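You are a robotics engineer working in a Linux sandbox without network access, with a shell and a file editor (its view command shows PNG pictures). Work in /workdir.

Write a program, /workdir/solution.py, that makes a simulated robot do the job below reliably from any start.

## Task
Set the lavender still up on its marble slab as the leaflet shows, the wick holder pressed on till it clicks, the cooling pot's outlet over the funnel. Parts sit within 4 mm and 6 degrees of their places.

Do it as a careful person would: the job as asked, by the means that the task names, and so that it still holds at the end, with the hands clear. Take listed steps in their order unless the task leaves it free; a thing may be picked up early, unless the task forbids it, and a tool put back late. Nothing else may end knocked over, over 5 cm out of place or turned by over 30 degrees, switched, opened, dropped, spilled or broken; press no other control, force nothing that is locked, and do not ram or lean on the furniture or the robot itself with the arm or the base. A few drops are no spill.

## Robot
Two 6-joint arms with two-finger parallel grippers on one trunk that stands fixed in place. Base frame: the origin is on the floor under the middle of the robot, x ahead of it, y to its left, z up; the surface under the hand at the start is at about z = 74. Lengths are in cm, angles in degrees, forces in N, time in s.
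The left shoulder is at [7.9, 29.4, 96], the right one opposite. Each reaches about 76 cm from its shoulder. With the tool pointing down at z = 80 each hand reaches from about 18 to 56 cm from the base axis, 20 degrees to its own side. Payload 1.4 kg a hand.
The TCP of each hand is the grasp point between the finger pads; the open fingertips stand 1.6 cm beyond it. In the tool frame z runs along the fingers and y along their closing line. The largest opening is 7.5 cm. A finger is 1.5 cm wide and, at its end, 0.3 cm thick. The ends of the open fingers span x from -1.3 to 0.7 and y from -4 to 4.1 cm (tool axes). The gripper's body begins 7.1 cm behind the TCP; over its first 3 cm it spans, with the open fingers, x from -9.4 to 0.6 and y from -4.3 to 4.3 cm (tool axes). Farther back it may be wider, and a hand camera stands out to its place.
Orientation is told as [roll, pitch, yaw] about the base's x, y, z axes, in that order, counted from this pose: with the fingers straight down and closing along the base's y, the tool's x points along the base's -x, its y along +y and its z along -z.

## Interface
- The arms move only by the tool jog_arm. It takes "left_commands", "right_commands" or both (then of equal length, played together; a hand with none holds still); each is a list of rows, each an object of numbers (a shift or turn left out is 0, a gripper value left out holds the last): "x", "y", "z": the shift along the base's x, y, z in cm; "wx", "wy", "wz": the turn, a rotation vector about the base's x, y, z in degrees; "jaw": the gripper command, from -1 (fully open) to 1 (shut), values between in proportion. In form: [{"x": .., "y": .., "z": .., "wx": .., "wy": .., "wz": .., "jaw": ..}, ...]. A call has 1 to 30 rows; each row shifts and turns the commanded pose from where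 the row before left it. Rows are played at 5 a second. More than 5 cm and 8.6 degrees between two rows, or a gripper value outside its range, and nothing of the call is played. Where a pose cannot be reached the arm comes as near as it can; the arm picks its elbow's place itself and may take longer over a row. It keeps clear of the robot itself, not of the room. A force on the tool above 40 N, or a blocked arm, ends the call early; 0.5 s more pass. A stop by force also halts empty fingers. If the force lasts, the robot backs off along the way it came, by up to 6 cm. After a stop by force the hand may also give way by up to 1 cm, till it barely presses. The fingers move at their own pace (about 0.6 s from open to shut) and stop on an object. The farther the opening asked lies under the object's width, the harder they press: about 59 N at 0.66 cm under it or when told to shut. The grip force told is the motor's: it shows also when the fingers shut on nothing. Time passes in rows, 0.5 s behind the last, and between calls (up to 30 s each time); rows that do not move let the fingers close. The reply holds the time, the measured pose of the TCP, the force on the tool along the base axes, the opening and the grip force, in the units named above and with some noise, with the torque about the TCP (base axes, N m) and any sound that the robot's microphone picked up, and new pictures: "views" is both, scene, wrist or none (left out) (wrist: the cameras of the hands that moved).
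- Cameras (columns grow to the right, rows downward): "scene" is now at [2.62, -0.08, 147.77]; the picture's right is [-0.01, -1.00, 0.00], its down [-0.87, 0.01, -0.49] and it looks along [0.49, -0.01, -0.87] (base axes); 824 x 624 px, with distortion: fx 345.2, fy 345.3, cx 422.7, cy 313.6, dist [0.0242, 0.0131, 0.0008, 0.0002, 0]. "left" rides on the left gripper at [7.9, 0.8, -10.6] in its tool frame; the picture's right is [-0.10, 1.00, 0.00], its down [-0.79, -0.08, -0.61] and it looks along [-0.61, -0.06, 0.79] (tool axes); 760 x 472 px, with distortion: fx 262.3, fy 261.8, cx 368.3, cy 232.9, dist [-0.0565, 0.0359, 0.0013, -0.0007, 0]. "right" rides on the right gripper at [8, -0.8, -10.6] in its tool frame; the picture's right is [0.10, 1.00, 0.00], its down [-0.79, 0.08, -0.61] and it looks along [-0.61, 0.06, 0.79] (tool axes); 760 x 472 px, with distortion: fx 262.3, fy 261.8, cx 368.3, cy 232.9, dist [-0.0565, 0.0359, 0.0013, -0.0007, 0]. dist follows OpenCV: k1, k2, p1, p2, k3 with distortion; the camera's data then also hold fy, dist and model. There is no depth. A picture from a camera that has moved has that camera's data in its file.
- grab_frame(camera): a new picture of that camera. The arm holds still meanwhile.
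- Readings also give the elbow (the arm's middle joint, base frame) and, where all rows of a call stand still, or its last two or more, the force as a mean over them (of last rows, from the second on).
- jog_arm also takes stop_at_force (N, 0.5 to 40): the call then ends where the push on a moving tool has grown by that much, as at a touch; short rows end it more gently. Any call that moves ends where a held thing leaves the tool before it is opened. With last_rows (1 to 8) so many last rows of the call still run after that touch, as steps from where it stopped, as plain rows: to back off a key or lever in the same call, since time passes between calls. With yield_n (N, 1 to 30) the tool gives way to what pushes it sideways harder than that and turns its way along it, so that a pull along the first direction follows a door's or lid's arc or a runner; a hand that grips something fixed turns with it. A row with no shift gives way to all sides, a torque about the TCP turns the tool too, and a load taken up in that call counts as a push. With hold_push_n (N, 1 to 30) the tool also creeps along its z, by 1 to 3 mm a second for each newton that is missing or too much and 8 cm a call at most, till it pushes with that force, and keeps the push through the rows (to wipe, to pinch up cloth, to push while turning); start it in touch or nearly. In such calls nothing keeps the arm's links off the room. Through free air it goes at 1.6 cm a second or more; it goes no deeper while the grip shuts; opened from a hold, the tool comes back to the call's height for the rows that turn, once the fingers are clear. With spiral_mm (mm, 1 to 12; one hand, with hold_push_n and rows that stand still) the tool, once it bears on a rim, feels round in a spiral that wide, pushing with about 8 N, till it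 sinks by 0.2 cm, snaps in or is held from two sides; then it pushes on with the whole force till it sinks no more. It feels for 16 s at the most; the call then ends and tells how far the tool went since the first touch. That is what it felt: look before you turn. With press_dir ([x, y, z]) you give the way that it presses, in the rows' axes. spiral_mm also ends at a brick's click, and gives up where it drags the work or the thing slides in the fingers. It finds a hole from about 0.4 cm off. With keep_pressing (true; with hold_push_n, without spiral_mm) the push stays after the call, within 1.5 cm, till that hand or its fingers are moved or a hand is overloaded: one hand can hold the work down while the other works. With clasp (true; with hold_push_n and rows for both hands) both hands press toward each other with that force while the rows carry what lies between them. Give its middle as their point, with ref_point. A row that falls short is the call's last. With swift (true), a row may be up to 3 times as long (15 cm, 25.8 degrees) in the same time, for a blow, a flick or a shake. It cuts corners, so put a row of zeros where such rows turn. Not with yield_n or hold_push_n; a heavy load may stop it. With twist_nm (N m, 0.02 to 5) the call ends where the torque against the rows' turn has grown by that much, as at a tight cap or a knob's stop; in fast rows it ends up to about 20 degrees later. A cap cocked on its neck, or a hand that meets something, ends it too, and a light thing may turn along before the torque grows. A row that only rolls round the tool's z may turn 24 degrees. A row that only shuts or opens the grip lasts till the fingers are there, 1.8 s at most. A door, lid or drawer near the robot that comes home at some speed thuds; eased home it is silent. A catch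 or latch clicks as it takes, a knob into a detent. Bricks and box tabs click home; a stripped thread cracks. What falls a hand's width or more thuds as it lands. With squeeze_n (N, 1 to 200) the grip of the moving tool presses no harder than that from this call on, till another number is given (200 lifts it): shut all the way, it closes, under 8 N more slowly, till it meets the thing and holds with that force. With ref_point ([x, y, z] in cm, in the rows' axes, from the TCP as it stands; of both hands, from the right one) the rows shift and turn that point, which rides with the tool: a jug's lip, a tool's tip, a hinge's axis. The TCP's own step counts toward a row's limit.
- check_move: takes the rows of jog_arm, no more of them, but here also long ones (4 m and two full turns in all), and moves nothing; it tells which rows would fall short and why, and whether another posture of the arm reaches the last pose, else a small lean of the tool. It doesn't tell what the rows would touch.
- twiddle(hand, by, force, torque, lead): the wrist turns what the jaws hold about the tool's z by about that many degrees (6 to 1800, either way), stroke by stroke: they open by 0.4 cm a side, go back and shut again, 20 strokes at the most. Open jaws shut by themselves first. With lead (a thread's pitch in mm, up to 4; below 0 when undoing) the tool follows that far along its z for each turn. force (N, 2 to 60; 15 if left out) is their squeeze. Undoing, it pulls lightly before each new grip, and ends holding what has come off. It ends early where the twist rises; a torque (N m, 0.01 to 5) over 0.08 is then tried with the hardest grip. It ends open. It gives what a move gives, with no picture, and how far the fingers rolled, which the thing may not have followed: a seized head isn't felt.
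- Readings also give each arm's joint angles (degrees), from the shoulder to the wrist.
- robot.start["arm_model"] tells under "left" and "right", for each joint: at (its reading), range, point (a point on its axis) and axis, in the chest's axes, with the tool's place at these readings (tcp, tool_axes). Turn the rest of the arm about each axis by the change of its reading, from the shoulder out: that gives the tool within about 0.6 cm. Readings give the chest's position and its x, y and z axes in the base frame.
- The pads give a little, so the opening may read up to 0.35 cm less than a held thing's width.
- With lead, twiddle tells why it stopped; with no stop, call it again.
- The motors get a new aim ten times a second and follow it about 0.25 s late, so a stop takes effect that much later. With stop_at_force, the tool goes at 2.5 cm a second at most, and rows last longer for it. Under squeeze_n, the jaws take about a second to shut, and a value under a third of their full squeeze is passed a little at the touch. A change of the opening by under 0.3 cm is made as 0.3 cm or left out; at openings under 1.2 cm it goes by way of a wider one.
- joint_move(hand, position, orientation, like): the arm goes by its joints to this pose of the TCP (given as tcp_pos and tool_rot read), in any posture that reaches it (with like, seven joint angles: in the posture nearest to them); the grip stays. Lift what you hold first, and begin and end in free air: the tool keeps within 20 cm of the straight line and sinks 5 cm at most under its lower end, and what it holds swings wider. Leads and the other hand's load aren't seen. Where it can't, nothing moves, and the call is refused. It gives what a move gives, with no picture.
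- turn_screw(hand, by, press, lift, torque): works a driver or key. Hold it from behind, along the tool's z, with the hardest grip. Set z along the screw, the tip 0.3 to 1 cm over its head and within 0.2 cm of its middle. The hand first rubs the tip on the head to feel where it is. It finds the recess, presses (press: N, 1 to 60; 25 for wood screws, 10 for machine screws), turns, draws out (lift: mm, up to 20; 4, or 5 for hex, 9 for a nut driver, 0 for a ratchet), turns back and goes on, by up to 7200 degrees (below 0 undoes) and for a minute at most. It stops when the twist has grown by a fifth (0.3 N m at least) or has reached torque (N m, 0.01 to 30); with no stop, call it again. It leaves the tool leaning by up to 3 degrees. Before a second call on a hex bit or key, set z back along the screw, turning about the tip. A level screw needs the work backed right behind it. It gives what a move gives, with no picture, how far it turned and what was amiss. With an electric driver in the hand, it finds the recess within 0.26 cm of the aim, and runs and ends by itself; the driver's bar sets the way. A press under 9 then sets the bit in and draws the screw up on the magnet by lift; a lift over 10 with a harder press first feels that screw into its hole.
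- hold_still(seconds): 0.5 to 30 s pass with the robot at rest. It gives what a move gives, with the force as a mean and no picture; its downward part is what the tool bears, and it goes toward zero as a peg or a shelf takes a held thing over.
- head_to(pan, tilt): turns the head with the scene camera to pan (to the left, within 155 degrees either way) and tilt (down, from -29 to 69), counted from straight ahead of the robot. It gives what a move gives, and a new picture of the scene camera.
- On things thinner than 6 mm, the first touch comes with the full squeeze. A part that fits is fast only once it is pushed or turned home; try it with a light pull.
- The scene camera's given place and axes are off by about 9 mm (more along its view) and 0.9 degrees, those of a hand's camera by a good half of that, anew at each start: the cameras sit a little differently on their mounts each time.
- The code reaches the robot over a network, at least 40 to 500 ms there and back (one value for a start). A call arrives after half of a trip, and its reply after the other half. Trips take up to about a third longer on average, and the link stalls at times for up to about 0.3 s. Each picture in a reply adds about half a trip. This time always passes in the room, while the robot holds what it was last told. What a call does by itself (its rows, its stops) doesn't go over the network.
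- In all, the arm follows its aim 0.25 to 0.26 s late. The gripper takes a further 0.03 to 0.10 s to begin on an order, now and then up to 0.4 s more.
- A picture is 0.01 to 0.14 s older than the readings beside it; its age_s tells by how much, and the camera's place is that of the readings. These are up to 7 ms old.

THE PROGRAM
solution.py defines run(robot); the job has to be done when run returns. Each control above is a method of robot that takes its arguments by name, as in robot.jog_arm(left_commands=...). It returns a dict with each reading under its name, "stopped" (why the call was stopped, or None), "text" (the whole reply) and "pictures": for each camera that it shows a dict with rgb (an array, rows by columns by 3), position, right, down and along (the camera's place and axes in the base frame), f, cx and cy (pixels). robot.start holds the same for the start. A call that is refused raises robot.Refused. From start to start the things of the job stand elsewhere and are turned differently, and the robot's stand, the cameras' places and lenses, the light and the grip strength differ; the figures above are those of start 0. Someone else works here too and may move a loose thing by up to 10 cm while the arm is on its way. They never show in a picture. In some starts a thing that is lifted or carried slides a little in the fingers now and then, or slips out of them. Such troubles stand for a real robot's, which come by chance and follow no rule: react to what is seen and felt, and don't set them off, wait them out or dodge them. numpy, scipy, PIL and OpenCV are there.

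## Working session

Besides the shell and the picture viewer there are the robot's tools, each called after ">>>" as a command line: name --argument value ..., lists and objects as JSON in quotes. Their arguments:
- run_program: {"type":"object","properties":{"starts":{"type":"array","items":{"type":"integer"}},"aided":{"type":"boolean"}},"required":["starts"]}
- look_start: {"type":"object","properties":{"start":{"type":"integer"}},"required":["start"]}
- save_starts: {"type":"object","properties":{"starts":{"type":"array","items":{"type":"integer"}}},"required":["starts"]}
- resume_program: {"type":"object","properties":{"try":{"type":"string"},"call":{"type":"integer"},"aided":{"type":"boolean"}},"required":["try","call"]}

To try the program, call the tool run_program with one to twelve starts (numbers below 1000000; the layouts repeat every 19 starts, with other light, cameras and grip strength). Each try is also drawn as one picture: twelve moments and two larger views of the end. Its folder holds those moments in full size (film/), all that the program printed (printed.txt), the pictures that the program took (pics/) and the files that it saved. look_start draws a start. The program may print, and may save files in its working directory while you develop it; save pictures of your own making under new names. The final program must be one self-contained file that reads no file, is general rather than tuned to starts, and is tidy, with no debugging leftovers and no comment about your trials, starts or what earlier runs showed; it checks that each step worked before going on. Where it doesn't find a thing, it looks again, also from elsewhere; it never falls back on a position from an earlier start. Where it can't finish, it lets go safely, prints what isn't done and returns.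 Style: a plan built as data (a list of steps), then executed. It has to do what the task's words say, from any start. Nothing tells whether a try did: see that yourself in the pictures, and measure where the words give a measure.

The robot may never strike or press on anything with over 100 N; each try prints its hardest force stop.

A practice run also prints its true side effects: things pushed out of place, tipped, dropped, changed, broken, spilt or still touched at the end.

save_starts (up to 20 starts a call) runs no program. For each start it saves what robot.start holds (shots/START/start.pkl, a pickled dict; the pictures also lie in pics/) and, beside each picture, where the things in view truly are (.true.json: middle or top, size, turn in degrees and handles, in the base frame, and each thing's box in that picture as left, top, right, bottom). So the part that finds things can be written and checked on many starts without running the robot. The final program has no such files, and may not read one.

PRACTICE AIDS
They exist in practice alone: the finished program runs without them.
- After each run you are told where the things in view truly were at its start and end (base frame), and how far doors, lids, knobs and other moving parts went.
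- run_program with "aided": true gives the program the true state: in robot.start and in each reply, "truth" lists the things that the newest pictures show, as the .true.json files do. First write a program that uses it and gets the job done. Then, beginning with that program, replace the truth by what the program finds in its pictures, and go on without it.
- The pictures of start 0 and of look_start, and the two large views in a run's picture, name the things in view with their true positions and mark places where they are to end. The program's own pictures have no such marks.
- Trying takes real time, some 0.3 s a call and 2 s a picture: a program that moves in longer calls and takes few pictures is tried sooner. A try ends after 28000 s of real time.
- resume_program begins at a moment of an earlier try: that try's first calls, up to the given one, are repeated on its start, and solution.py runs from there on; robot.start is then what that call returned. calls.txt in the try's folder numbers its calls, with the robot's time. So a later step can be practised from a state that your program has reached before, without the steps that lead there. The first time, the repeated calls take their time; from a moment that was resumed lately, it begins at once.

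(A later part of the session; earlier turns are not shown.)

```bash
cd /workdir/dev && cat src/80_job.py
```

```text
# ------------------------------------------------------------------------------------ the job

# Tool poses from which the left hand surveys its side of the table: x, y, z, azimuth, pitch.
VANTAGES = [(38, 26, 101, -20, 10), (49, 40, 97, 35, 30), (43, 6, 99, -55, 35), (33, 22, 95, 25, -10)]
# The spaces that the arms keep out of as long as the slab or the leaflet has not been seen.
UNSEEN = {"slab": Part("table", [Block("table", (26, -60, TABLE), (90, 60, TABLE + 13))]),
          "leaflet": Part("table", [Block("table", (60, -45, TABLE), (90, 45, TABLE + 30))])}
# How far from the middle of its seat a part is lowered, try after try.
SEEKING = 0.22 * np.array([(0, 0, 0), (0, 0, 0), (-1, 0, 0), (1, 0, 0), (0, 1, 0), (0, -1, 0)])
SHOVED = spreads((1.0, 1.0, 0), (0, 0, 3))
JOSTLED = spreads(0.2, 1)
SETTLED = spreads(0.3, (5, 5, 2))
UPSET = spreads((0.7, 0.7, 0.25), (5, 5, 0))
# The forces of one press after another, and how each swells and ebbs from row to row.
PRESSES = (19, 25, 31, 37)
SWELL = np.r_[np.linspace(0.1, 1, 10), 1, 1, np.linspace(0.8, 0, 5)]
PATIENCE = 12


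class Job:
    """Works through the plan with both arms, one at a time."""

    def __init__(self, robot):
        self.robot, self.scene, self.random = robot, Scene(), np.random.default_rng(0)
        self.arms = {hand: Arm(robot, self.scene, hand) for hand in SIDES}
        self.done, self.doubtful, self.transfer = [], set(), None
        self.lost, self.losses = {}, Counter()

    # Moving about.

    def held(self, arm):
        return next((name for name in self.scene.things if self.scene.carriers[name] == arm.hand), None)

    def room(self, arm, opening):
        held = self.held(arm)
        load = apply(self.scene.frames[held], KIT[held].skin) if held else np.zeros((0, 3))
        things = self.scene.placed(held) + [(UNSEEN[name], np.eye(4)) for name in self.scene.missing if name in UNSEEN]
        return Room(self.scene, arm.hand, things, opening, load, self.arms[OTHER[arm.hand]].joints)

    def go(self, arm, posture, opening=None, look=False):
        """Takes an arm, with what it holds, to a posture along a free route."""
        if not self.held(arm):
            arm.catch_up()
        route = self.room(arm, max(arm.opening, opening or 0)).route(arm.joints, posture, self.random)
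        arm.travel(*route, opening=opening, look=look)

    def park(self, arm):
        if abs(arm.joints - PARKED[arm.hand]).max() > 4:
            self.go(arm, PARKED[arm.hand])

    # Looking.

    def is_gone(self, name, found):
        """Whether a thing that ought to be in plain view is not there."""
        return found and found.outline.share > 0.6 and found.quality < 0.15 and self.scene.presence(name, found) < 0.2

    def lose(self, name, touched=False):
        """Forgets where a part is. One that was touched, or was lost before, may have fallen."""
        self.losses[name] += 1 + touched
        self.lost[name] = self.scene.frame(name)
        self.done = [step for step in self.done if step.part != name or step.clicks]
        for each in ("pipe", "pipe rest") if name in ("pipe", "pipe rest") else (name,):
            if each == name or not (self.scene.carriers[each] or each in self.built or is_fallen(self.scene.frame(each))):
                self.scene.lose(each)

    @property
    def built(self):
        return {name for step in self.done for name in (step.part, step.onto)}

    def study(self, arm, name, mishap=None):
        """Learns from the picture that came with the arm's last move; returns the named part's fit."""
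        camera = arm.hand + " camera"
        fits = self.scene.see(self.scene.view(camera, arm.reply["pictures"][arm.hand]), camera, name, mishap)
        for other in fits.keys() - self.built - {name, self.held(arm)}:
            if self.is_gone(other, fits[other]):
                self.lose(other)
        return fits.get(name)

    def sight(self, arm, name, mishap=None, touched=False):
        """Studies the last picture, which has to show the named part unless that is hidden."""
        found = self.study(arm, name, mishap)
        if found and found.quality < 0.2:
            self.lose(name, touched)
            raise Trouble(f"the {name} is not where it should be")

    def watch(self, arm, tilt=2.5):
        """Studies the last picture for how the held part lies in the fingers."""
        name, step = self.held(arm), self.transfer.step
        if not self.grips(arm):
            raise Trouble(f"the {name} has slipped out")
        twists = bool(KIT[name].period)
        self.scene.doubt(name, self.scene.slip(name, 0.1, 0.035, 0.5, 0.3, 2 * twists))
        self.study(arm, name, self.scene.slip(name, 0.5, (0.2, 0.1, 0.2), 9, tilt, 9 * twists))
        if step.onto in self.scene.missing:
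            raise Trouble(f"the {step.onto} has been moved")

    def search(self, camera, picture):
        """Looks all over a picture for the missing parts that stand on the table; returns the view."""
        scene, view = self.scene, self.scene.view(camera, picture)
        if scene.missing:
            known = {name: scene.frame(name) for name in scene.things}
            for name, frame in survey(view, scene.missing, known).items():
                scene.add(name, frame)
        scene.see(view, camera)
        return view

    def search_from_head(self):
        """Forgets the things that the head sees to be gone, and looks for all that are missing."""
        for arm in self.arms.values():
            self.park(arm)
        picture = self.robot.head_to(pan=0, tilt=57)["pictures"]["scene"]
        if "head" not in self.scene.frames:
            self.scene.put("head", View(picture).eye, spreads((0.7, 0.7, 0.9), 0.7))
        view = self.scene.view("head", picture)
        for name in [step.part for step in reversed(PLAN)]:
            if name in self.scene.things and self.is_gone(name, self.scene.try_fit(view, "head", name, JOSTLED)):
                self.lose(name, touched=name in self.built)
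        return self.search("head", picture)

    def peer(self, arm, tool):
        """The picture that an open hand takes at a pose; None if it has no room there."""
        self.park(self.arms[OTHER[arm.hand]])
        with suppress(Trouble):
            posture = arm.posture(tool)
            if self.room(arm, WIDEST).gaps(posture[None])[1].min() > TRAVEL_GAP:
                self.go(arm, posture, WIDEST, look=True)
                return arm.reply["pictures"][arm.hand]
        return None

    def tour(self):
        """Takes each hand to its vantages, and yields it with the pictures that it takes there."""
        for (hand, side), (x, y, z, azimuth, pitch) in product(SIDES.items(), VANTAGES):
            if picture := self.peer(self.arms[hand], pose((x, y * side, z), aim(float(azimuth * side), float(pitch)))):
                yield hand, picture

    def close_views(self, spot, distance):
        """Yields views of a spot from the handiest places, each from a new side."""
        sights = []
        for hand, tool, sight in lookouts(self.scene, spot, distance):
            if all(sight @ other < 0.82 for other in sights) and (picture := self.peer(self.arms[hand], tool)):
                sights.append(sight)
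                view = self.scene.view(hand + " camera", picture)
                self.scene.see(view, hand + " camera")
                yield view

    def leads(self, name, last, overview):
        """Yields the spots at which a lost part may be, the likeliest first."""
        yield from likely_spots(overview, name, last, self.scene.placed())[:12]
        yield apply(last, KIT[name].mark)[0]
        if "slab" in self.scene.things:
            yield from apply(self.scene.frame("slab"), np.array([(-10, 0, 2), (0, 0, 2), (10, 0, 2)]))
        for hand, picture in self.tour():
            yield from likely_spots(self.scene.view(hand + " camera", picture), name, last, self.scene.placed())[:1]

    def track_down(self, name, last, overview):
        """Looks closely at one spot after another, till it is plain where and how a lost part rests."""
        scene, tried, hunches = self.scene, [], [last, self.scene.frame(name)]
        scene.lose(name)
        for spot in self.leads(name, last, overview):
            if any(norm((spot - other)[:2]) < 4.5 for other in tried):
                continue
            tried.append(spot)
            views = list(islice(self.close_views(spot, 5.5 + 1.2 * KIT[name].radius), 2))
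            score, frame = recognise(views, name, spot, scene.placed(), hunches) if views else (0, None)
            if score > RECOGNISED:
                if frame[2, 3] < TABLE + 0.4 and lean(frame) < 7:
                    scene.add(name, standing((*frame[:2, 3], TABLE), heading(frame[:3, 0])))
                else:
                    scene.add(name, frame, spreads((0.6, 0.6, 0.2), 3))
                for view in views:
                    scene.check_yaws(view)
                return

    def find(self, needed):
        """Looks for the missing parts with the head, and then for the lost and needed ones with the hands."""
        def lacking():
            return needed & {*self.scene.missing, *(name for name, plain in self.scene.unsure.items() if plain < 0.12)}

        if set(self.scene.missing) - {"leaflet"}:
            overview = self.search_from_head()
            for name, last in list(self.lost.items()):
                if name not in LARGE and (self.losses[name] > 1 or name in self.scene.missing):
                    self.track_down(name, last, overview)
                if name in self.scene.things or name not in needed:
                    del self.lost[name]
        pictures = self.tour()
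        while lacking() and (seen := next(pictures, None)):
            self.search(seen[0] + " camera", seen[1])
        for name in needed.intersection(self.scene.missing):
            self.lost.setdefault(name, standing((45, 0, TABLE)))
            raise Trouble(f"the {name} is nowhere to be seen")

    def get_to_know(self):
        """Finds the parts, and the errors of each arm from how the table looks to its camera."""
        for arm in self.arms.values():
            self.scene.see_fingers(arm.hand, self.robot.start["pictures"][arm.hand])
        self.search_from_head()
        for hand, picture in self.tour():
            self.scene.see_fingers(hand, picture)
            self.search(hand + " camera", picture)

    # Taking and giving.

    def grips(self, arm):
        return arm.opening > self.transfer.grip.width / 2.5

    def pick(self, arm):
        """Lines the open hand up with the part by sight, grips it and lifts it."""
        transfer, scene = self.transfer, self.scene
        name, grip = transfer.step.part, transfer.grip
        part, planned = KIT[name], scene.frame(name)

        def tool(lift):
            return drawn_back(scene.frame(name) @ transfer.tool, lift, is_fallen(planned))

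        self.park(self.arms[OTHER[arm.hand]])
        self.go(arm, arm.posture(tool(transfer.rise)), grip.opening, look=True)
        scene.doubt(name, SHOVED)
        self.sight(arm, name)
        cost = self.room(arm, grip.opening).awkwardness(tool(0)[None], (0, 1.5, transfer.rise), 0.1, is_fallen(planned))
        if np.isinf(cost).any() or norm(apply(scene.frame(name), part.skin) - apply(planned, part.skin)).max() > 1.2:
            raise Trouble(f"the {name} stands elsewhere than it seemed")
        arm.glide(tool(transfer.rise - 1), tool(0.7), look=True)
        self.sight(arm, name, SHOVED)
        arm.glide(tool(0), stride=0.5)
        arm.trim(tool(0), PAD, np.array([1, 1.2, 0.8, 3, 3, 3]), 0.17, tries=3)
        arm.set_opening(0, squeeze_n=grip.squeeze)
        if not (self.grips(arm) and -0.5 < arm.opening - grip.width < 0.35):
            self.lose(name, touched=True)
            raise Trouble(f"the fingers did not close on the {name} as they should")
        scene.gripped(name, arm.hand, grip)
        self.doubtful.discard(name)
        arm.bear(part.weight, apply(scene.frames[name], part.middle)[0], doubt=0.25)
        arm.glide(raised(arm.tool, 1.2), raised(arm.tool, transfer.rise), look=True)
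        self.watch(arm, tilt=6)

    def carry(self, arm):
        """Takes the held part to above its seat; if it has shifted in the fingers on the way, plans anew."""
        step = self.transfer.step
        for _ in range(3):
            landing = Landing(arm, self.transfer)
            if np.isinf(landing.cost):
                raise Trouble(f"the {step.part} hangs so that it can't be put in its place")
            planned = landing.tool(0)
            self.go(arm, arm.posture(landing.tool(step.approach)), look=True)
            self.watch(arm)
            if norm(motion_between(planned, landing.tool(0)) * (1, 1, 1, 15, 15, 15)) < 1.3:
                break
        return landing

    def lower(self, arm, landing, aside):
        """Lines the held part up just above its seat and lowers it; tells whether it went in."""
        step = landing.step
        arm.glide(landing.tool(step.approach - 0.7), landing.tool(step.depth + 0.6), look=True)
        arm.bear(arm.load, arm.load_point)
        self.watch(arm)
        landing.poise(aside)
        landing.sink()
        arm.look()
        self.watch(arm)
        return self.press(arm, landing) if step.clicks else landing.height < step.entered

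    def press(self, arm, landing):
        """Presses the held part down and eases off again, harder each time, till it clicks."""
        resting, home, load = arm.joints, raised(arm.tool, -landing.height), arm.load
        for force in PRESSES:
            with suppress(Trouble):
                if not arm.clicked:
                    arm.push(resting, 3 + (force - 3) * SWELL, landing.foot)
        arm.bear(load)
        arm.follow(np.array([arm.posture(home) if arm.clicked else resting] * 2))
        return arm.clicked

    def place(self, arm):
        """Puts the held part into its seat, lets it go and looks at it.

        Where it doesn't go in, what it is to stand on may sit askew; then that step is done over.
        """
        landing = self.carry(arm)
        onto = landing.step.onto
        below = next((step for step in self.done if step.part == onto), None)
        for aside in SEEKING:
            if self.lower(arm, landing, aside):
                self.release(arm)
                return self.sight(arm, landing.name, SETTLED, touched=True)
            arm.glide(raised(arm.tool, landing.step.approach - 0.7 - landing.height), look=True)
            found = self.study(arm, onto, UPSET) if below else None
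            if found and self.is_gone(onto, found):
                self.lose(onto, touched=True)
            if below and not self.is_done(below):
                break
        if below:
            self.done.remove(below)
            self.doubtful.add(onto)
        raise Trouble(f"the {landing.name} does not go into its seat")

    def release(self, arm):
        """Lets the held part rest in its seat, opens and draws the hand up."""
        step = self.transfer.step
        self.scene.seated(step, seat(self.scene, step))
        if arm.load > 0.5:
            arm.push(arm.joints, np.linspace(-arm.load, 0, 4)[1:], arm.load_point)
        arm.bear(0)
        arm.set_opening(self.transfer.grip.opening)
        arm.glide(drawn_back(arm.tool, self.transfer.rise, bool(step.lie)), look=True)

    # Mishaps.

    def withdraw(self, arm):
        """Opens an empty hand, or one that can't help letting go, and lifts it as far as it easily goes."""
        if self.held(arm):
            self.lose(self.held(arm), touched=True)
        arm.bear(0)
        arm.set_opening(max(arm.opening, self.transfer.grip.opening))
        lifts = [raised(arm.tool, lift) for lift in (11, 8, 5, 3, 1.5)]
        for tool in islice((tool for tool in lifts if joint_room(self.scene.posture(arm.hand, tool)) > 2), 1):
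            arm.glide(tool)

    def set_down(self, arm):
        """Puts the held part on a free place, from where it can be gripped anew."""
        stops = [stop for lying in (False, True) for stop in islice(stopovers(self.scene, self.held(arm), self.random, lying), 30)]
        landings = [Landing(arm, replace(self.transfer, step=stop)) for stop in stops]
        if not landings:
            raise Trouble(f"there is no room for the {self.held(arm)}")
        self.transfer = min(landings, key=lambda landing: landing.cost + 5 * bool(landing.step.lie)).transfer
        arm.glide(raised(arm.tool, 1.5))
        self.place(arm)

    def recover(self):
        """Leaves the working hand empty and in free air."""
        arm = self.arms[self.transfer.hand]
        if not (self.held(arm) and self.grips(arm)):
            self.withdraw(arm)
        elif self.transfer.step.clicks and arm.clicked:
            self.release(arm)
        else:
            self.set_down(arm)
        self.transfer = None

    def leave(self):
        """Puts down what is still held, if need be just where it is, and takes the hands away."""
        with suppress(Trouble):
            if self.transfer:
                self.recover()
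        for arm in self.arms.values():
            with suppress(Trouble):
                if self.held(arm):
                    gap = apply(self.scene.frame(self.held(arm)), KIT[self.held(arm)].skin)[:, 2].min() - TABLE
                    with suppress(Trouble):
                        arm.jog([{"z": -gap / 20}] * 20, stop_at_force=15)
                    arm.catch_up()
                    self.withdraw(arm)
                self.park(arm)

    # The plan.

    def is_done(self, step):
        """Whether a part has clicked home or, for the others, sits upright in the middle of its seat."""
        if step.clicks:
            return any(arm.clicked for arm in self.arms.values())
        if {step.part, step.onto} - set(self.scene.things) or self.scene.carriers[step.part] or step.part in self.doubtful:
            return False
        frame, goal, part = self.scene.frame(step.part), seat(self.scene, step), KIT[step.part]
        turn = wrapped(heading(frame[:3, 0]) - heading(goal[:3, 0]), part.period or 1)
        off = apply(frame, part.feet) - apply(goal, part.feet)
        return norm(off[:, :2]).max() < 0.38 and abs(off[:, 2]).max() < 0.35 and max(lean(frame), abs(turn)) < 4.5

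    def attempt(self, step):
        """Takes the part of a step to its seat or a stopover, from wherever it is by now."""
        if self.transfer:
            self.recover()
        self.find({step.part, step.onto})
        if not self.is_done(step) and all(each in self.done for each in PLAN[:PLAN.index(step)]):
            self.transfer = next_transfer(self.scene, step, self.random)
            self.pick(self.arms[self.transfer.hand])
            self.place(self.arms[self.transfer.hand])
            self.transfer = None
        if self.is_done(step):
            self.done.append(step)
            for arm in self.arms.values():
                arm.clicked = False

    def carry_out(self, plan):
        """Does the steps in their order, and goes on to the next only when one is seen to be done."""
        attempts = Counter()
        while len(self.done) < len(plan):
            step = next(step for step in plan if step not in self.done)
            attempts[step] += 1
            if attempts[step] > PATIENCE:
                raise Trouble(f"the {step.part} does not get to its place")
            try:
                self.attempt(step)
                if len(self.done) == len(plan):
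                    self.search_from_head()
            except Trouble as trouble:
                print(f"Trouble with the {step.part}: {trouble}.")


def run(robot):
    job = Job(robot)
    try:
        job.get_to_know()
        job.carry_out(PLAN)
    except (Trouble, robot.Refused, np.linalg.LinAlgError) as trouble:
        print(f"Stopped: {trouble}.")
        job.leave()
    undone = [f"{step.part} onto {step.onto}" for step in PLAN if step not in job.done]
    print("Not done: " + ", ".join(undone) + "." if undone else "The still is set up.")
```

```bash
cd /workdir/dev && cat src/40_sight.py src/42_fit.py
```

```text
# ----------------------------------------------------------------------------------- pictures

DIRECTIONS = 8
CLEAR_EDGE = 0.035
REACH = 60
MARGINS = ((0, 0), (REACH, REACH), (REACH, REACH))
PAINTS = ["table", "white", "grey", "black", "blue", "purple", "wood", "copper", "brass", "walnut", "steel"]


class View:
    """One picture, with its lens and the pose of its camera (x right, y down, z along)."""

    def __init__(self, picture):
        self.rgb, self.dist = picture["rgb"], np.array(picture["dist"], float)
        self.focal = np.array([picture["f"], picture["fy"]])
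        self.centre = np.array([picture["cx"], picture["cy"]])
        axes = np.array([picture["right"], picture["down"], picture["along"]]).T
        self.eye = pose(picture["position"], Rotation.from_matrix(axes).as_matrix())
        self.tones = cv2.GaussianBlur(np.sqrt(self.rgb.astype(np.float32) / 255 + 0.02), (0, 0), 0.7)
        self.free = np.pad(np.ones(np.subtract(self.rgb.shape[:2], 6), np.uint8), 3)
        self.palette = PAINTS[:-1]

    def pixels(self, points):
        seen = local(self.eye, points)
        x, y = np.moveaxis(seen[..., :2] / np.maximum(seen[..., 2:], 0.5), -1, 0)
        k1, k2, p1, p2, _ = self.dist
        r = np.minimum(x * x + y * y, 6)
        gain = 1 + k1 * r + k2 * r * r + 2 * p1 * y + 2 * p2 * x
        return np.stack([x * gain + p2 * r, y * gain + p1 * r], -1) * self.focal + self.centre

    def rays(self, pixels):
        plane = (np.reshape(pixels, (-1, 1, 2)) - self.centre) / self.focal
        plane = cv2.undistortPointsIter(plane, np.eye(3), self.dist, None, None, (3, 30, 1e-8))[:, 0]
        return unit(np.c_[plane, np.ones(len(plane))]) @ self.eye[:3, :3].T

    def meeting(self, pixels, height):
        """Where the rays through pixels meet a level plane."""
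        rays = self.rays(pixels)
        return self.eye[:3, 3] + rays * ((height - self.eye[2, 3]) / np.minimum(rays[:, 2], -1e-3))[:, None]

    def sample(self, image, pixels):
        if not len(pixels):
            return np.zeros(pixels.shape[:-1] + image.shape[2:])
        values = cv2.remap(image, pixels.reshape(len(pixels), -1, 2).astype(np.float32), None, cv2.INTER_LINEAR)
        return values.reshape(pixels.shape[:-1] + image.shape[2:])

    def shows(self, points):
        inside = self.sample(self.free, self.pixels(points)) > 0
        return inside & (local(self.eye, points)[:, 2] > 3)

    def mask_fingers(self, tool, opening):
        outline = np.vstack([FINGER, (0.6, 3.4, -6.3), (0.6, 3.4, -8), (-4.8, 0, -8)]) + [0, opening / 2, 0]
        covered = np.zeros_like(self.free)
        for side in (1, -1):
            cv2.fillPoly(covered, [np.round(self.pixels(apply(tool, outline * [1, side, 1]))).astype(np.int32)], 1)
        covered[335:] = 1
        self.free[cv2.dilate(covered, np.ones((9, 9), np.uint8)) > 0] = 0

    def mask_spheres(self, centres, radii):
        depths = local(self.eye, centres)[:, 2]
        ahead = depths > np.maximum(0.4 * norm(centres - self.eye[:3, 3]), 5)
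        for pixel, radius in zip(self.pixels(centres[ahead]), ((1.2 * radii + 2) * self.focal[0] / depths)[ahead]):
            cv2.circle(self.free, tuple(int(p) for p in pixel), int(radius), 0, -1)

    def without(self, things):
        """A copy without the edges and colours that known things account for.

        All that stands out from the table then counts a little toward every paint.
        """
        view = deepcopy(self)
        layers, view.palette = {paint: view.paint(paint) for paint in PAINTS}, PAINTS
        for part, frame in things:
            pixels, normals, _ = Outline(self, part, frame, things).drawn(frame)
            strokes = pixels[:, None] + normals[:, None, ::-1] * [(4, -4), (-4, 4)]
            cv2.polylines(view.free, np.round(strokes).astype(np.int32), False, 0, 3)
            hull = cv2.convexHull(np.round(self.pixels(apply(frame, part.skin)).clip(-4000, 4000)).astype(np.int32))
            for paint in (part.paint, "steel", "grey") if len(pixels) else ():
                cv2.fillConvexPoly(layers[paint], hull, 0)
        for paint in PAINTS[1:]:
            np.maximum(layers[paint], 0.6 * layers["steel"], out=layers[paint])
        vars(view).pop("ridges", None)
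        return view

    def peaks(self, pixels, normals, reach):
        """Offsets and strengths of the edges that cross the lines along the normals."""
        steps = np.arange(-2 * reach - 3, 2 * reach + 4) / 2
        lines = pixels[:, None] + steps[:, None] * normals[:, None]
        beside = 1.2 * normals[:, None, ::-1] * [1, -1]
        tones = sum(self.sample(self.tones, lines + k * beside) for k in (-1, 0, 1)) / 3
        slope = norm(tones[:, 2:] - tones[:, :-2])
        left, middle, right = slope[:, :-2], slope[:, 1:-1], slope[:, 2:]
        peak = (middle > left) & (middle >= right) & (self.sample(self.free, lines[:, 2:-2]) > 0)
        return steps[2:-2] + peak * (left - right) / np.minimum(left - 2 * middle + right, -1e-9) / 4, middle * peak

    @cached_property
    def ridges(self):
        """For each of several directions, where edges run across it, less the clutter about."""
        dx, dy = (cv2.Sobel(self.tones, -1, *order, scale=0.25) for order in ((1, 0), (0, 1)))
        xx, xy, yy = (cv2.transform(a * b, np.ones((1, 3))) for a, b in ((dx, dx), (dx, dy), (dy, dy)))
        layers = []
        for angle in np.arange(DIRECTIONS) * np.pi / DIRECTIONS:
            cos, sin = float(np.cos(angle)), float(np.sin(angle))
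            across = np.maximum(cos * cos * xx + 2 * cos * sin * xy + sin * sin * yy, 0)
            ridge = np.minimum(np.sqrt(across) * (across / (xx + yy + 1e-6)) ** 2 / 0.07, 1) * self.free
            layers.append(cv2.GaussianBlur(ridge, (0, 0), 0.9) - 0.7 * cv2.blur(ridge, (13, 13)))
        return np.pad(layers, MARGINS)

    @cached_property
    def paints(self):
        """For each paint, how much each pixel looks like it, judged against the table top."""
        logs = np.log(cv2.GaussianBlur(self.rgb.astype(np.float32), (0, 0), 0.7) + 8)
        spots = np.array(list(product(range(28, 75, 2), range(-46, 47, 2), [TABLE])))
        spots = spots[self.shows(spots)]
        samples = self.sample(logs, self.pixels(spots)) if len(spots) else logs[::20, ::20].reshape(-1, 3)
        warmth = samples[:, 0] - samples[:, 2]
        red, green, blue = cv2.split(logs - np.median(samples[warmth <= np.percentile(warmth, 70)], axis=0))
        warm, leaf, light = red - blue, green - (red + blue) / 2, (red + green + blue) / 3
        metal, yellow = ramp(warm, 0.5, 1.1), leaf / np.maximum(warm, 0.5)
        pale = ramp(warm, 0.06, 0.22) * ramp(warm, 0.7, 0.5)
        looks = {"table": ramp(abs(warm), 0.25, 0.12) * ramp(abs(leaf), 0.12, 0.06) * ramp(light, -0.9, -0.6),
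                 "white": pale * ramp(light, -0.25, 0.15),
                 "grey": pale * ramp(light, -0.7, -0.4) * ramp(light, 0.55, 0.3),
                 "black": ramp(light, -0.6, -1.0) * ramp(abs(warm), 0.7, 0.45),
                 "blue": ramp(warm, -0.3, -0.65),
                 "purple": ramp(leaf, -0.12, -0.3) * ramp(warm, 0.6, 0.3),
                 "wood": ramp(warm, 0.42, 0.6) * ramp(warm, 1.3, 1.0) * ramp(light, -0.6, -0.2),
                 "copper": metal * ramp(yellow, 0.28, 0.17),
                 "brass": metal * ramp(yellow, 0.1, 0.2),
                 "walnut": metal * ramp(abs(yellow - 0.13), 0.16, 0.07) * ramp(light, -0.2, -0.5)}
        looks["steel"] = (1 - looks["table"]) * np.maximum(ramp(light, -0.7, -0.3), ramp(abs(warm), 0.45, 0.7))
        return np.pad([looks[paint] * self.free for paint in PAINTS], MARGINS)

    def paint(self, name):
        return self.paints[PAINTS.index(name), REACH:-REACH, REACH:-REACH]


def first(row):
    return row[0]


def ramp(values, zero, one):
    return np.clip((values - zero) / (one - zero), 0, 1)


def slide(stack, layers, pixels, weights, reach):
    """The weighted sum of a stack's layers at pixels, for every shift of them up to reach."""
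    windows = sliding_window_view(stack, (2 * reach + 1,) * 2, axis=(1, 2))
    last = np.subtract(windows.shape[2:0:-1], 1)
    columns, rows = np.clip(np.round(pixels).astype(int) + REACH - reach, 0, last).T
    return np.tensordot(weights.astype(np.float32), windows[layers, rows, columns], 1)


def summits(score, count):
    """The shifts at the highest local peaks of a score, with their heights."""
    rows, columns = np.nonzero(score == cv2.dilate(score, np.ones((3, 3), np.uint8)))
    best = np.argsort(-score[rows, columns])[:count]
    return np.c_[columns, rows][best] - len(score) // 2, score[rows, columns][best]


def paint_score(view, part, frame, reach, others=()):
    """How well the colours inside and around a part's outline suit it, for every shift."""
    eye, corners = view.eye[:3, 3], view.pixels(apply(frame, part.skin))
    low, size = corners.min(0), np.ptp(corners, axis=0)
    step = np.sqrt(size.prod()) / 20 + 0.1
    grid = np.stack(np.meshgrid(*[np.arange(a - 4 * step, a + b + 4 * step, step) for a, b in zip(low, size)]), -1)
    pixels = grid.reshape(-1, 2)
    rays, distance = view.rays(pixels), norm(apply(frame, part.middle)[0] - eye)
    usable = view.sample(view.free, pixels) > 0
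    for other, place in others:
        usable &= ~other.hides(local(place, eye + rays * distance), local(place, eye))
    paints = np.full(len(pixels), "", object)
    for shape in part.shapes:
        place = frame @ shape.frame
        paints[shape.hides(local(place, eye + rays * (distance + part.radius)), local(place, eye))] = shape.paint
    covered = (paints != "").astype(np.uint8).reshape(grid.shape[:2])
    around = usable & (cv2.dilate(covered, np.ones((7, 7), np.uint8)) > cv2.dilate(covered, None)).ravel()
    paints[around] = part.paint
    inside = usable & np.isin(paints, view.palette) & ~around
    weights = (inside / max(inside.sum(), 1) - around / max(around.sum(), 1))[inside | around]
    layers = np.array([PAINTS.index(paint) for paint in paints[inside | around]], int)
    return slide(view.paints, layers, pixels[inside | around], weights, reach)


class Outline:
    """The edges of a part that a view ought to show."""

    def __init__(self, view, part, frame, others=()):
        self.eye = local(frame, view.eye[:3, 3])
        self.gap = np.clip(4 * norm(self.eye - part.middle) / view.focal[0], part.radius / 45, 0.8)
        rows = part.edges(self.eye, self.gap)
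        points = apply(frame, rows[:, :3])
        keep = view.shows(points)
        for other, place in others:
            sight = unit(view.eye[:3, 3] - points)
            near = keep & (norm(np.cross(apply(place, other.middle) - points, sight)) < other.radius)
            if near.any():
                keep[near] = ~other.hides(local(place, points[near]), local(place, view.eye[:3, 3]))
        self.view, self.part, self.rows, self.weights = view, part, rows[keep], rows[keep, 6]
        self.share = self.weights.sum() / (rows[:, 6].sum() + 1e-9)
        self.enough = self.weights.sum() > (8 if self.share > 0.3 else 30)

    def middle(self, frame):
        return apply(frame, np.average(self.rows[:, :3], 0, self.weights))[0]

    def drawn(self, frame):
        """Pixels, their normals, and how far the body's motions move them along these."""
        points = apply(frame, self.rows[:, :3])
        pixels = self.view.pixels(points)
        slopes = (self.view.pixels(points[:, None] + 1e-3 * np.eye(3)) - pixels[:, None]) * 1e3
        along = unit(np.einsum("na,nab->nb", self.rows[:, 3:6] @ frame[:3, :3].T, slopes))
        normals = along[:, ::-1] * [1, -1]
        pull = np.einsum("nab,nb->na", slopes, normals)
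        return pixels, normals, np.c_[pull, np.cross(points - frame[:3, 3], pull)]

    def overlap(self, frame, reach):
        """How well the outline lies on the picture's edges, for every shift up to reach."""
        pixels, normals, _ = self.drawn(frame)
        layers = np.round(heading(normals) / 180 * DIRECTIONS).astype(int) % DIRECTIONS
        return slide(self.view.ridges, layers, pixels, self.weights / self.weights.sum(), reach)


def nearest_edges(offsets, strengths, expected, width):
    merit = np.minimum(strengths, 2 * CLEAR_EDGE) * np.exp(-0.5 * ((offsets - expected[:, None]) / width) ** 2)
    best = np.arange(len(merit)), merit.argmax(1)
    return offsets[best], np.minimum(strengths[best] / CLEAR_EDGE, 1) ** 2


def settle(outline, frame, expected, stiffness, widths):
    """Pulls an outline onto the edges near it, against springs toward the expected pose."""
    for width in widths:
        pixels, normals, jacobian = outline.drawn(frame)
        offsets, strengths = outline.view.peaks(pixels, normals, int(2 * width + 2))
        step, strain = np.zeros(6), motion_between(expected, frame)
        for _ in range(4):
            found, clear = nearest_edges(offsets, strengths, jacobian @ step, width)
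            trust = outline.weights * clear / (1 + ((found - jacobian @ step) / (0.6 * width)) ** 2) ** 2
            information = (jacobian.T * trust) @ jacobian / width ** 2
            pull = (jacobian.T * trust) @ found / width ** 2
            step = np.linalg.solve(information + stiffness, pull - stiffness @ strain)
        frame = nudged(frame, step)
    return frame, information, trust.sum() / outline.weights.sum()



@dataclass
class Fit:
    """A pose that suits a picture, with what the picture alone says about it."""
    frame: np.ndarray
    information: np.ndarray
    pull: np.ndarray
    quality: float
    surprise: float
    outline: Outline

    @property
    def merit(self):
        return self.quality - 0.006 * self.surprise

    def evidence(self, expected):
        """Information matrix and vector about the expected pose, capped for the shapes' flaws."""
        view, middle = self.outline.view, self.outline.middle(self.frame)
        sight = middle - view.eye[:3, 3]
        pixels = self.outline.drawn(self.frame)[0]
        flaw = (0.3 / (norm(pixels.std(0)) + 1) + 0.002) * max(0.5 / self.quality, 1) ** 2 * self.outline.part.gloss
        floor = block_diag(np.eye(3) * (0.2 * norm(sight) / view.focal[0] + 0.01) ** 2
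                           + np.outer(sight, sight) * flaw ** 2, np.eye(3) * (1.5 * flaw) ** 2)
        lever = carried(self.frame[:3, 3] - middle)
        cap = np.linalg.inv(np.eye(6) + self.information @ lever @ floor @ lever.T)
        return cap @ self.information, cap @ (self.information @ motion_between(expected, self.frame) + self.pull)


def guesses(outline, part, expected, spread, others):
    """Poses within the spread at which an outline roughly meets the picture, and by how many pixels."""
    view, middle = outline.view, outline.middle(expected)
    jacobian = outline.drawn(expected)[2]
    metric = (jacobian.T * outline.weights) @ jacobian / outline.weights.sum()
    blur = np.sqrt(np.trace(metric @ spread))
    if blur < 1.2:
        return [expected], blur
    shifting = (view.pixels(middle + 1e-3 * np.eye(3)) - view.pixels(middle)).T * 1e3 @ carried(middle - expected[:3, 3])[:3]
    shift_spread = shifting @ spread @ shifting.T + 0.3 * np.eye(2)
    gain = spread @ shifting.T @ np.linalg.inv(shift_spread)
    root = np.linalg.cholesky(spread - gain @ shifting @ spread + 1e-10 * np.eye(6))
    sizes, modes = np.linalg.eigh(root.T @ metric @ root)
    reach = int(min(3.5 * np.sqrt(shift_spread.diagonal().max()) + 2, REACH))
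    shifts = np.stack(np.meshgrid(*[np.arange(-reach, reach + 1)] * 2), -1)
    base = -0.006 * np.sum(shifts @ np.linalg.inv(shift_spread) * shifts, axis=-1)
    if blur > 2.5 and part.paint:
        base += 0.6 * paint_score(view, part, expected, reach, others)

    def tried(amounts):
        frame = nudged(expected, root @ amounts)
        score = (outline.overlap(frame, reach) + base - 0.006 * amounts @ amounts).astype(np.float32)
        return [(height, nudged(frame, gain @ shift), amounts) for shift, height in zip(*summits(score, 2))]

    found = tried(np.zeros(6))
    for mode in modes.T[:-4:-1]:
        count = int(min(np.percentile(abs(jacobian @ root @ mode), 95) * 1.2, 8))
        best = max(found, key=first)[2]
        found += [each for k in range(-count, count + 1) if k for each in tried(best + 3 * k / count * mode)]
    found.sort(key=first, reverse=True)
    return [frame for height, frame, _ in found[:4] if height > found[0][0] - 0.12], np.sqrt(sizes[:-1].sum() + 1)


def fit(view, part, expected, spread, others=()):
    """The best fit of a part to a view, or None where too little of it would show.

    The spread is widened, so that the fit says what the picture shows rather than what was expected.
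    """
    outline = Outline(view, part, expected, others)
    if not outline.enough:
        return None
    spread = 2.5 * spread + np.diag(np.repeat([0.06, 0.004], 3) ** 2)
    stiffness, fits = np.linalg.inv(spread), []
    starts, blur = guesses(outline, part, expected, spread, others)
    for frame in starts:
        if blur > 1.2:
            frame = settle(outline, frame, expected, stiffness, [w for w in (8, 5, 3, 2) if w < 1 + blur])[0]
        again = outline if frame is expected else Outline(view, part, frame, others)
        if again.enough:
            frame, information, quality = settle(again, frame, expected, stiffness, (1.5, 1, 1))
            strain = motion_between(expected, frame)
            fits.append(Fit(frame, information, stiffness @ strain, quality, strain @ stiffness @ strain, again))
    return max(fits, key=lambda each: each.merit, default=None)


class Fingers:
    """The outline of the open fingers, which shows how a camera sits on its hand."""
    paint, middle, radius, gloss = None, np.zeros(3), 5.0, 1.0

    @staticmethod
    def edges(eye, gap):
        rows = []
        for side, (start, end) in product((1, -1), zip(FINGER, FINGER[1:])):
            count = max(3, int(norm(end - start) / gap))
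            points = start + (np.arange(count)[:, None] + 0.5) / count * (end - start) + (0, WIDEST / 2, 0)
            rows.append(np.c_[points, np.tile(np.r_[unit(end - start), 1], (count, 1))] * (1, side, 1, 1, side, 1, 1))
        return np.vstack(rows)
```

```bash
cd /workdir/dev && cat src/45_find.py src/47_fallen.py src/50_belief.py
```

```text
# ------------------------------------------------------------------- finding parts on the table

LARGE = ("slab", "leaflet", "pipe rest")
LIKELY = 0.95
# What tells the yaw of a nearly round part: a line along its spout or post, and the gap to the free space beside it.
FINS = {"pot": (np.linspace((3.9, 0, 1.88), (7.0, 0, 1.72), 12), 0.85),
        "trivet": (np.linspace((2.85, 2.85, 1.3), (2.85, 2.85, 4.5), 12), 1.3)}


def table_spots(view):
    """A grid of points on as much of the table top as the view shows."""
    top = view.paint("table") > 0.5
    top = cv2.morphologyEx(top.astype(np.uint8), cv2.MORPH_OPEN, np.ones((7, 7), np.uint8))
    spots = np.array(list(product(np.arange(20, 92, 0.7), np.arange(-64, 64, 0.7), [TABLE])))
    spots = spots[view.shows(spots)]
    pieces = cv2.connectedComponents(cv2.dilate(top, np.ones((11, 11), np.uint8)))[1] * top
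    middle = view.sample(pieces.astype(np.float32), np.round(view.pixels(spots[abs(spots[:, 1]) < 35])))
    if not middle.any():
        return spots[:0]
    piece = np.bincount(middle[middle > 0].astype(int)).argmax()
    cv2.fillConvexPoly(top, cv2.convexHull(cv2.findNonZero((pieces == piece).astype(np.uint8))), 2)
    return spots[view.sample(top, view.pixels(spots)) == 2]


def likeness(view, part, frame, reach):
    """The best score of a part near a pose on the table, and the pose that has it."""
    outline = Outline(view, part, frame)
    if outline.share < 0.35:
        return 0.0, frame
    score = outline.overlap(frame, reach) * min(1, outline.share + 0.3) + paint_score(view, part, frame, reach)
    (shift,), (height,) = summits(score, 1)
    mark = apply(frame, part.mark)
    return height, pose(view.meeting(view.pixels(mark) + shift, mark[0, 2])[0] - mark[0]) @ frame


def open_spots(view, spots, things):
    """Which of the spots are neither taken up nor hidden by things."""
    keep = np.ones(len(spots), bool)
    for part, frame in things:
        keep &= ~part.hides(local(frame, spots + UP), local(frame, view.eye[:3, 3]))
        keep &= part.distance(local(frame, spots + 0.9 * UP)) > 0.2
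    return keep


def candidates(view, spots, part, rest, yaws, paint, count=30):
    """Likely poses of a part that rests in a given way where a paint shows, with their scores."""
    if not len(spots):
        return []
    spacing = np.clip(0.55 * part.radius, 2, 10)
    scale = view.focal[0] / np.median(norm(spots - view.eye[:3, 3]))
    paint = cv2.GaussianBlur(paint, (0, 0), 0.25 * min(part.radius, 15) * scale + 0.5)
    amounts = view.sample(paint, view.pixels(spots + apply(rest, part.mark)))
    seeds = []
    while amounts.max() > 0.2 and len(seeds) < count:
        seeds.append(spots[amounts.argmax()])
        amounts[norm(spots - seeds[-1]) < 1.5 * spacing] = 0

    def best(frame, turns, reach):
        mark = apply(frame, part.mark)[0]
        turned = standing(mark, np.array(turns, float)) @ pose(-mark) @ frame
        return max((likeness(view, part, each, reach) for each in turned), key=first)

    reach = min(int(0.9 * spacing * scale), REACH)
    found = sorted((best(pose(seed) @ rest, yaws, reach) for seed in seeds), key=first)[-8:]
    if len(yaws) > 1:
        found = [best(frame, (-8, -4, 0, 4, 8), reach // 2 + 1) for _, frame in found]
    return [best(frame, (-4, -2, 0, 2, 4) if len(yaws) > 1 else (0,), reach // 2 + 1) for _, frame in found]


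def yaws_to_try(name):
    if name == "leaflet":
        return range(-120, -59, 12)
    period = KIT[name].period
    return range(0, period or 1, 20 if name in LARGE else period // 3 or 1)


def turned_right(view, name, frame):
    """A part's pose turned to where its spout or posts stand out from the table, and how plainly."""
    part, (line, gap), eye = KIT[name], FINS[name], view.eye[:3, 3]
    frames = frame @ standing((0, 0, 0), np.arange(0, 360, 2.0))
    points = apply(frames, line)
    across = gap * unit(np.cross(points[:, -1:] - points[:, :1], points - eye))
    ground = np.maximum(view.paint("table"), view.paint("white"))
    on, left, right = (view.sample(ground, view.pixels(points + k * across)) for k in (0, 1, -1))
    points = points.reshape(-1, 3)
    seen = view.shows(points) & ~part.shapes[0].hides(local(frame, points), local(frame, eye))
    score = (((left + right) / 4 + np.minimum(left, right) / 2 - on - 0.15) * seen.reshape(on.shape)).mean(1)
    score = gaussian_filter1d(score.reshape(-1, part.period // 2).mean(0), 1.5, mode="wrap")
    return frames[score.argmax()], score.max()


def on_its_rest(view, rest):
    """The pose of the pipe, which can turn about the post of its rest."""
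    frames = rest @ standing(PIPE_AT_REST.seat, np.array(PIPE_TURNS, float))
    scores = [likeness(view, KIT["pipe"], frame, 3)[0] for frame in frames]
    return frames[np.argmax(scores + 0.3 * np.equal(PIPE_TURNS, 0))]


def survey(view, names, known):
    """The poses of the named parts that stand on the table in a view, clear of the known things.

    The large things are found first. The small parts then share the likely places out.
    """
    spots, found = table_spots(view), {}

    def share_out(group):
        places, scores, frames = [], np.zeros((len(group), 8 * len(group))), {}
        things = [(KIT[name], frame) for name, frame in {**known, **found}.items()]
        free = spots[open_spots(view, spots, things)]
        for row, name in enumerate(group):
            part = KIT[name]
            for score, frame in candidates(view, free, part, part.resting(), yaws_to_try(name), view.paint(part.paint)):
                spot = apply(frame, part.mark) * LEVEL + TABLE * UP
                column = next((k for k, at in enumerate(places) if norm(at - spot) < 2.8), len(places))
                places += [spot] * (column == len(places))
                if score > max(LIKELY * (0.6 if name == "leaflet" else 1), scores[row, column]) and open_spots(view, spot, things):
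                    scores[row, column], frames[row, column] = score, frame
        found.update({group[row]: frames[row, column] for row, column in zip(*linear_sum_assignment(-scores))
                      if (row, column) in frames})

    for name in LARGE:
        if name in names:
            share_out([name])
    if "pipe" in names and "pipe rest" in {**known, **found}:
        found["pipe"] = on_its_rest(view, {**known, **found}["pipe rest"])
    share_out([name for name in names if name not in (*LARGE, "pipe")])
    for name in found.keys() & FINS.keys():
        found[name] = turned_right(view, name, found[name])[0]
    return found


# ------------------------------------------------------------------- finding parts that have fallen

TILTS = (30, 60, 90, 120, 150, 180)
ROUGHLY = spreads(0.4, 8)
BETWEEN_VIEWS = spreads(0.15, 0.5)
UNDECIDED = 0.42
RECOGNISED = 0.52


def onto_tops(spots, things):
    """The spots, raised onto the slab or the board of the pipe rest where these cover them."""
    for part, frame in things:
        if part in (KIT["slab"], KIT["pipe rest"]):
            board = part.shapes[0]
            spots = spots + np.outer(board.distance(local(frame, spots + 0.5 * UP)) < 0, board.high[2] * UP)
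    return spots


def can_rest(part, frame, things, play):
    """Whether a part in this pose neither floats nor reaches into anything by more than the play."""
    skin = apply(frame, part.skin)
    gap = min([skin[:, 2].min() - TABLE] + [other.distance(local(place, skin)).min() for other, place in things])
    return -play < gap < play + 0.3


def rummage(view, name, spots, things, tilts=()):
    """Likely poses, with their scores, of a part that may stand, lie or lean at these tilts at one of the spots."""
    part, found = KIT[name], []
    paint = np.maximum(view.paint(part.paint), (1 - view.paint("table")) / 3)
    spots = onto_tops(spots, things)
    spots = spots[view.shows(spots) & open_spots(view, spots, things)]
    side, spin = part.lying[0]
    for rest in [(0, 0), *part.lying, *((tilt, spin) for tilt in tilts if abs(tilt - side) > 12)]:
        yaws = range(0, 360, 12 if name == "pipe" else 24) if rest[0] % 180 else yaws_to_try(name)
        found += candidates(view, spots, part, part.resting(*rest), yaws, paint, 14)
    return sorted((each for each in found if can_rest(part, each[1], things, 1.6)), key=first, reverse=True)


def likely_spots(view, name, last, things):
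    """The spots in a wide view at which a part may be that was last seen in some pose, the best first."""
    found = [(score, apply(frame, KIT[name].mark)[0])
             for score, frame in rummage(view.without(things), name, table_spots(view), things) if score > 0.6]
    return [spot for _, spot in sorted(found, key=lambda each: 0.01 * norm(each[1] - last[:3, 3]) - each[0])]


def distinct(part, frames):
    """The poses that differ from all before them."""
    kept = []
    for frame in frames:
        if all(norm(apply(frame, part.middle) - apply(other, part.middle)) > 1.2 or frame[:3, 2] @ other[:3, 2] < 0.96
               or (part.period and frame[:3, 0] @ other[:3, 0] < 0.5) for other in kept):
            kept.append(frame)
            yield frame


def recognise(views, name, spot, things, hunches):
    """How well close views show a part that may have fallen near a spot, and its pose.

    The hunches are poses to be tried in any case. Upright poses win where it is close.
    """
    part, tilts = KIT[name], () if name in ("pipe", "trivet") else TILTS
    views = [view.without(things) for view in views]
    around = np.array([(x, y, TABLE) for x, y in product(np.arange(-7, 7, 0.7), repeat=2) if np.hypot(x, y) < 6.5])

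    def judged(frame, views):
        lever = carried(frame[:3, 3] - apply(frame, part.middle)[0])
        spread, scores = lever @ ROUGHLY @ lever.T, dict.fromkeys(views, UNDECIDED)
        for view in views * 2:
            if found := fit(view, part, frame, spread, things):
                score = found.quality + 0.8 * paint_score(view, part, found.frame, 2, things).max()
                scores[view] = UNDECIDED + (score - UNDECIDED) * min(1, found.outline.share + 0.2)
                frame, spread = found.frame, np.linalg.inv(np.linalg.inv(spread) + found.evidence(frame)[0]) + BETWEEN_VIEWS
        return np.mean(list(scores.values())) + 0.04 * (not is_fallen(frame)), frame

    found = [judged(hunch, views) for hunch in hunches if norm(apply(hunch, part.mark)[0, :2] - spot[:2]) < 6.5]
    for k, view in enumerate(views):
        frames = [frame for _, frame in rummage(view, name, spot * LEVEL + around, things, tilts)]
        judgements = [judged(frame, views[k:] + views[:k]) for frame in islice(distinct(part, frames), 10)]
        found += [each for each in judgements if can_rest(part, each[1], things, 0.7)]
    return max(found, key=first, default=(0, None))


# ------------------------------------------------------------------------------------- belief

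# An arm's errors: joint offsets, flex under its weight, backlash, base shift, and the slack that is left.
OFFSETS, FLEX, BACKLASH, BASE, SLACK = slice(0, 6), slice(6, 12), slice(12, 18), slice(18, 21), slice(21, 27)
SLACK_SPREAD = spreads(0.15, 0.3)
ARM_SPREAD = block_diag(np.diag(np.r_[[2.2] * 6, 0.01, 0.15, 0.15, 0.4, 0.4, 0.4, [0.12] * 6, 0.2, 0.2, 0.3] ** 2),
                        SLACK_SPREAD)


class Belief:
    """A Kalman filter over the errors of both arms and the poses of cameras and things.

    A camera or thing either stands in the room or rides with a hand; its pose and its errors
    are then kept in that hand's tool frame.
    """

    def __init__(self):
        self.covariance, self.slots = np.zeros((0, 0)), {}
        self.errors, self.postures, self.frames, self.carriers = {}, {}, {}, {}
        for hand in SIDES:
            self.errors[hand] = np.zeros(len(ARM_SPREAD))
            self.postures[hand] = STRAIGHT_AHEAD, np.zeros(6)
            self.open(hand, ARM_SPREAD)
            self.put(hand + " camera", MOUNTS[hand], spreads((0.35, 0.35, 0.45), 0.35), hand)

    def open(self, name, spread):
        """Starts the errors of something afresh."""
        if name not in self.slots:
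            self.slots[name] = slice(len(self.covariance), len(self.covariance) + len(spread))
            self.covariance = np.pad(self.covariance, (0, len(spread)))
        slot = self.slots[name]
        self.covariance[slot], self.covariance[:, slot] = 0, 0
        self.covariance[slot, slot] = spread

    def put(self, name, frame, spread, carrier=None):
        self.frames[name], self.carriers[name] = frame, carrier
        self.open(name, spread)

    def doubt(self, name, spread):
        self.covariance[self.slots[name], self.slots[name]] += spread

    def moved(self, hand, joints, sense):
        """Takes a new reading of an arm; its slack is forgotten as the posture changes."""
        kept = np.exp(-norm(joints - self.postures[hand][0]) / 25)
        self.postures[hand] = joints, sense
        slot = np.arange(len(self.covariance))[self.slots[hand]][SLACK]
        self.errors[hand][SLACK] *= kept
        self.covariance[slot] *= kept
        self.covariance[:, slot] *= kept
        self.covariance[np.ix_(slot, slot)] += (1 - kept ** 2) * SLACK_SPREAD

    def bias(self, hand, joints):
        """By how much the joints truly stand off their readings."""
        errors = self.errors[hand]
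        return errors[OFFSETS] + errors[FLEX] * LINKAGES[hand].weight_moments(joints)

    def tool(self, hand, joints):
        """The true pose of a tool at these readings."""
        errors, sense = self.errors[hand], self.postures[hand][1]
        tool = LINKAGES[hand].tool(joints + self.bias(hand, joints) + errors[BACKLASH] * sense)
        return nudged(tool, errors[SLACK] + np.r_[errors[BASE], 0, 0, 0])

    def posture(self, hand, tool):
        """The readings at which a tool truly has this pose; NaN where there are none."""
        linkage = LINKAGES[hand]
        joints = linkage.solve(tool) - self.bias(hand, self.postures[hand][0])
        for _ in range(3):
            if np.isfinite(joints).all():
                joints = joints + np.linalg.solve(linkage.jacobian(joints + self.bias(hand, joints), tool[:3, 3]),
                                                  motion_between(self.tool(hand, joints), tool))
        return joints

    def locate(self, name):
        """The pose of something in the room, and how it depends on the filter's errors."""
        slopes = np.zeros((6, len(self.covariance)))
        if name in SIDES:
            (joints, sense), linkage = self.postures[name], LINKAGES[name]
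            tool = self.tool(name, joints)
            turning = linkage.jacobian(joints + self.bias(name, joints), tool[:3, 3])
            slopes[:, self.slots[name]] = np.c_[turning, turning * linkage.weight_moments(joints), turning * sense,
                                                np.eye(6, 3), np.eye(6)]
            return tool, slopes
        base = np.eye(4)
        if self.carriers[name]:
            base, slopes = self.locate(self.carriers[name])
            slopes = carried(base[:3, :3] @ self.frames[name][:3, 3]) @ slopes
        slopes[:, self.slots[name]] = block_diag(base[:3, :3], base[:3, :3])
        return base @ self.frames[name], slopes

    def frame(self, name):
        return self.locate(name)[0]

    def against(self, name, other):
        """The pose of something, and how the errors move it as seen from something else."""
        (frame, slopes), (base, base_slopes) = self.locate(name), self.locate(other)
        return frame, slopes - carried(frame[:3, 3] - base[:3, 3]) @ base_slopes

    def hand_over(self, name, carrier):
        """Lets a thing ride with a hand from now on, or stand in the room."""
        frame, slopes = self.against(name, carrier) if carrier else self.locate(name)
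        back = np.linalg.inv(self.frame(carrier)) if carrier else np.eye(4)
        change = np.eye(len(self.covariance))
        change[self.slots[name]] = block_diag(back[:3, :3], back[:3, :3]) @ slopes
        self.covariance = change @ self.covariance @ change.T
        self.frames[name], self.carriers[name] = back @ frame, carrier

    def learn(self, slopes, information, vector):
        """Takes in evidence, in information form, about the quantities slopes @ errors."""
        shared = self.covariance @ slopes.T
        gain = shared @ np.linalg.inv(np.eye(len(slopes)) + information @ slopes @ shared)
        self.covariance -= gain @ information @ shared.T
        self.covariance = (self.covariance + self.covariance.T) / 2
        correction = gain @ vector
        for name, slot in self.slots.items():
            if name in SIDES:
                self.errors[name] += correction[slot]
            else:
                self.frames[name] = nudged(self.frames[name], correction[slot])

    def tie(self, name, other, frame, spread):
        """Takes in that a thing has this pose and is fixed to another, within a spread."""
        now, slopes = self.against(name, other) if other else self.locate(name)
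        information = np.linalg.inv(spread)
        self.learn(slopes, information, information @ motion_between(now, frame))
```

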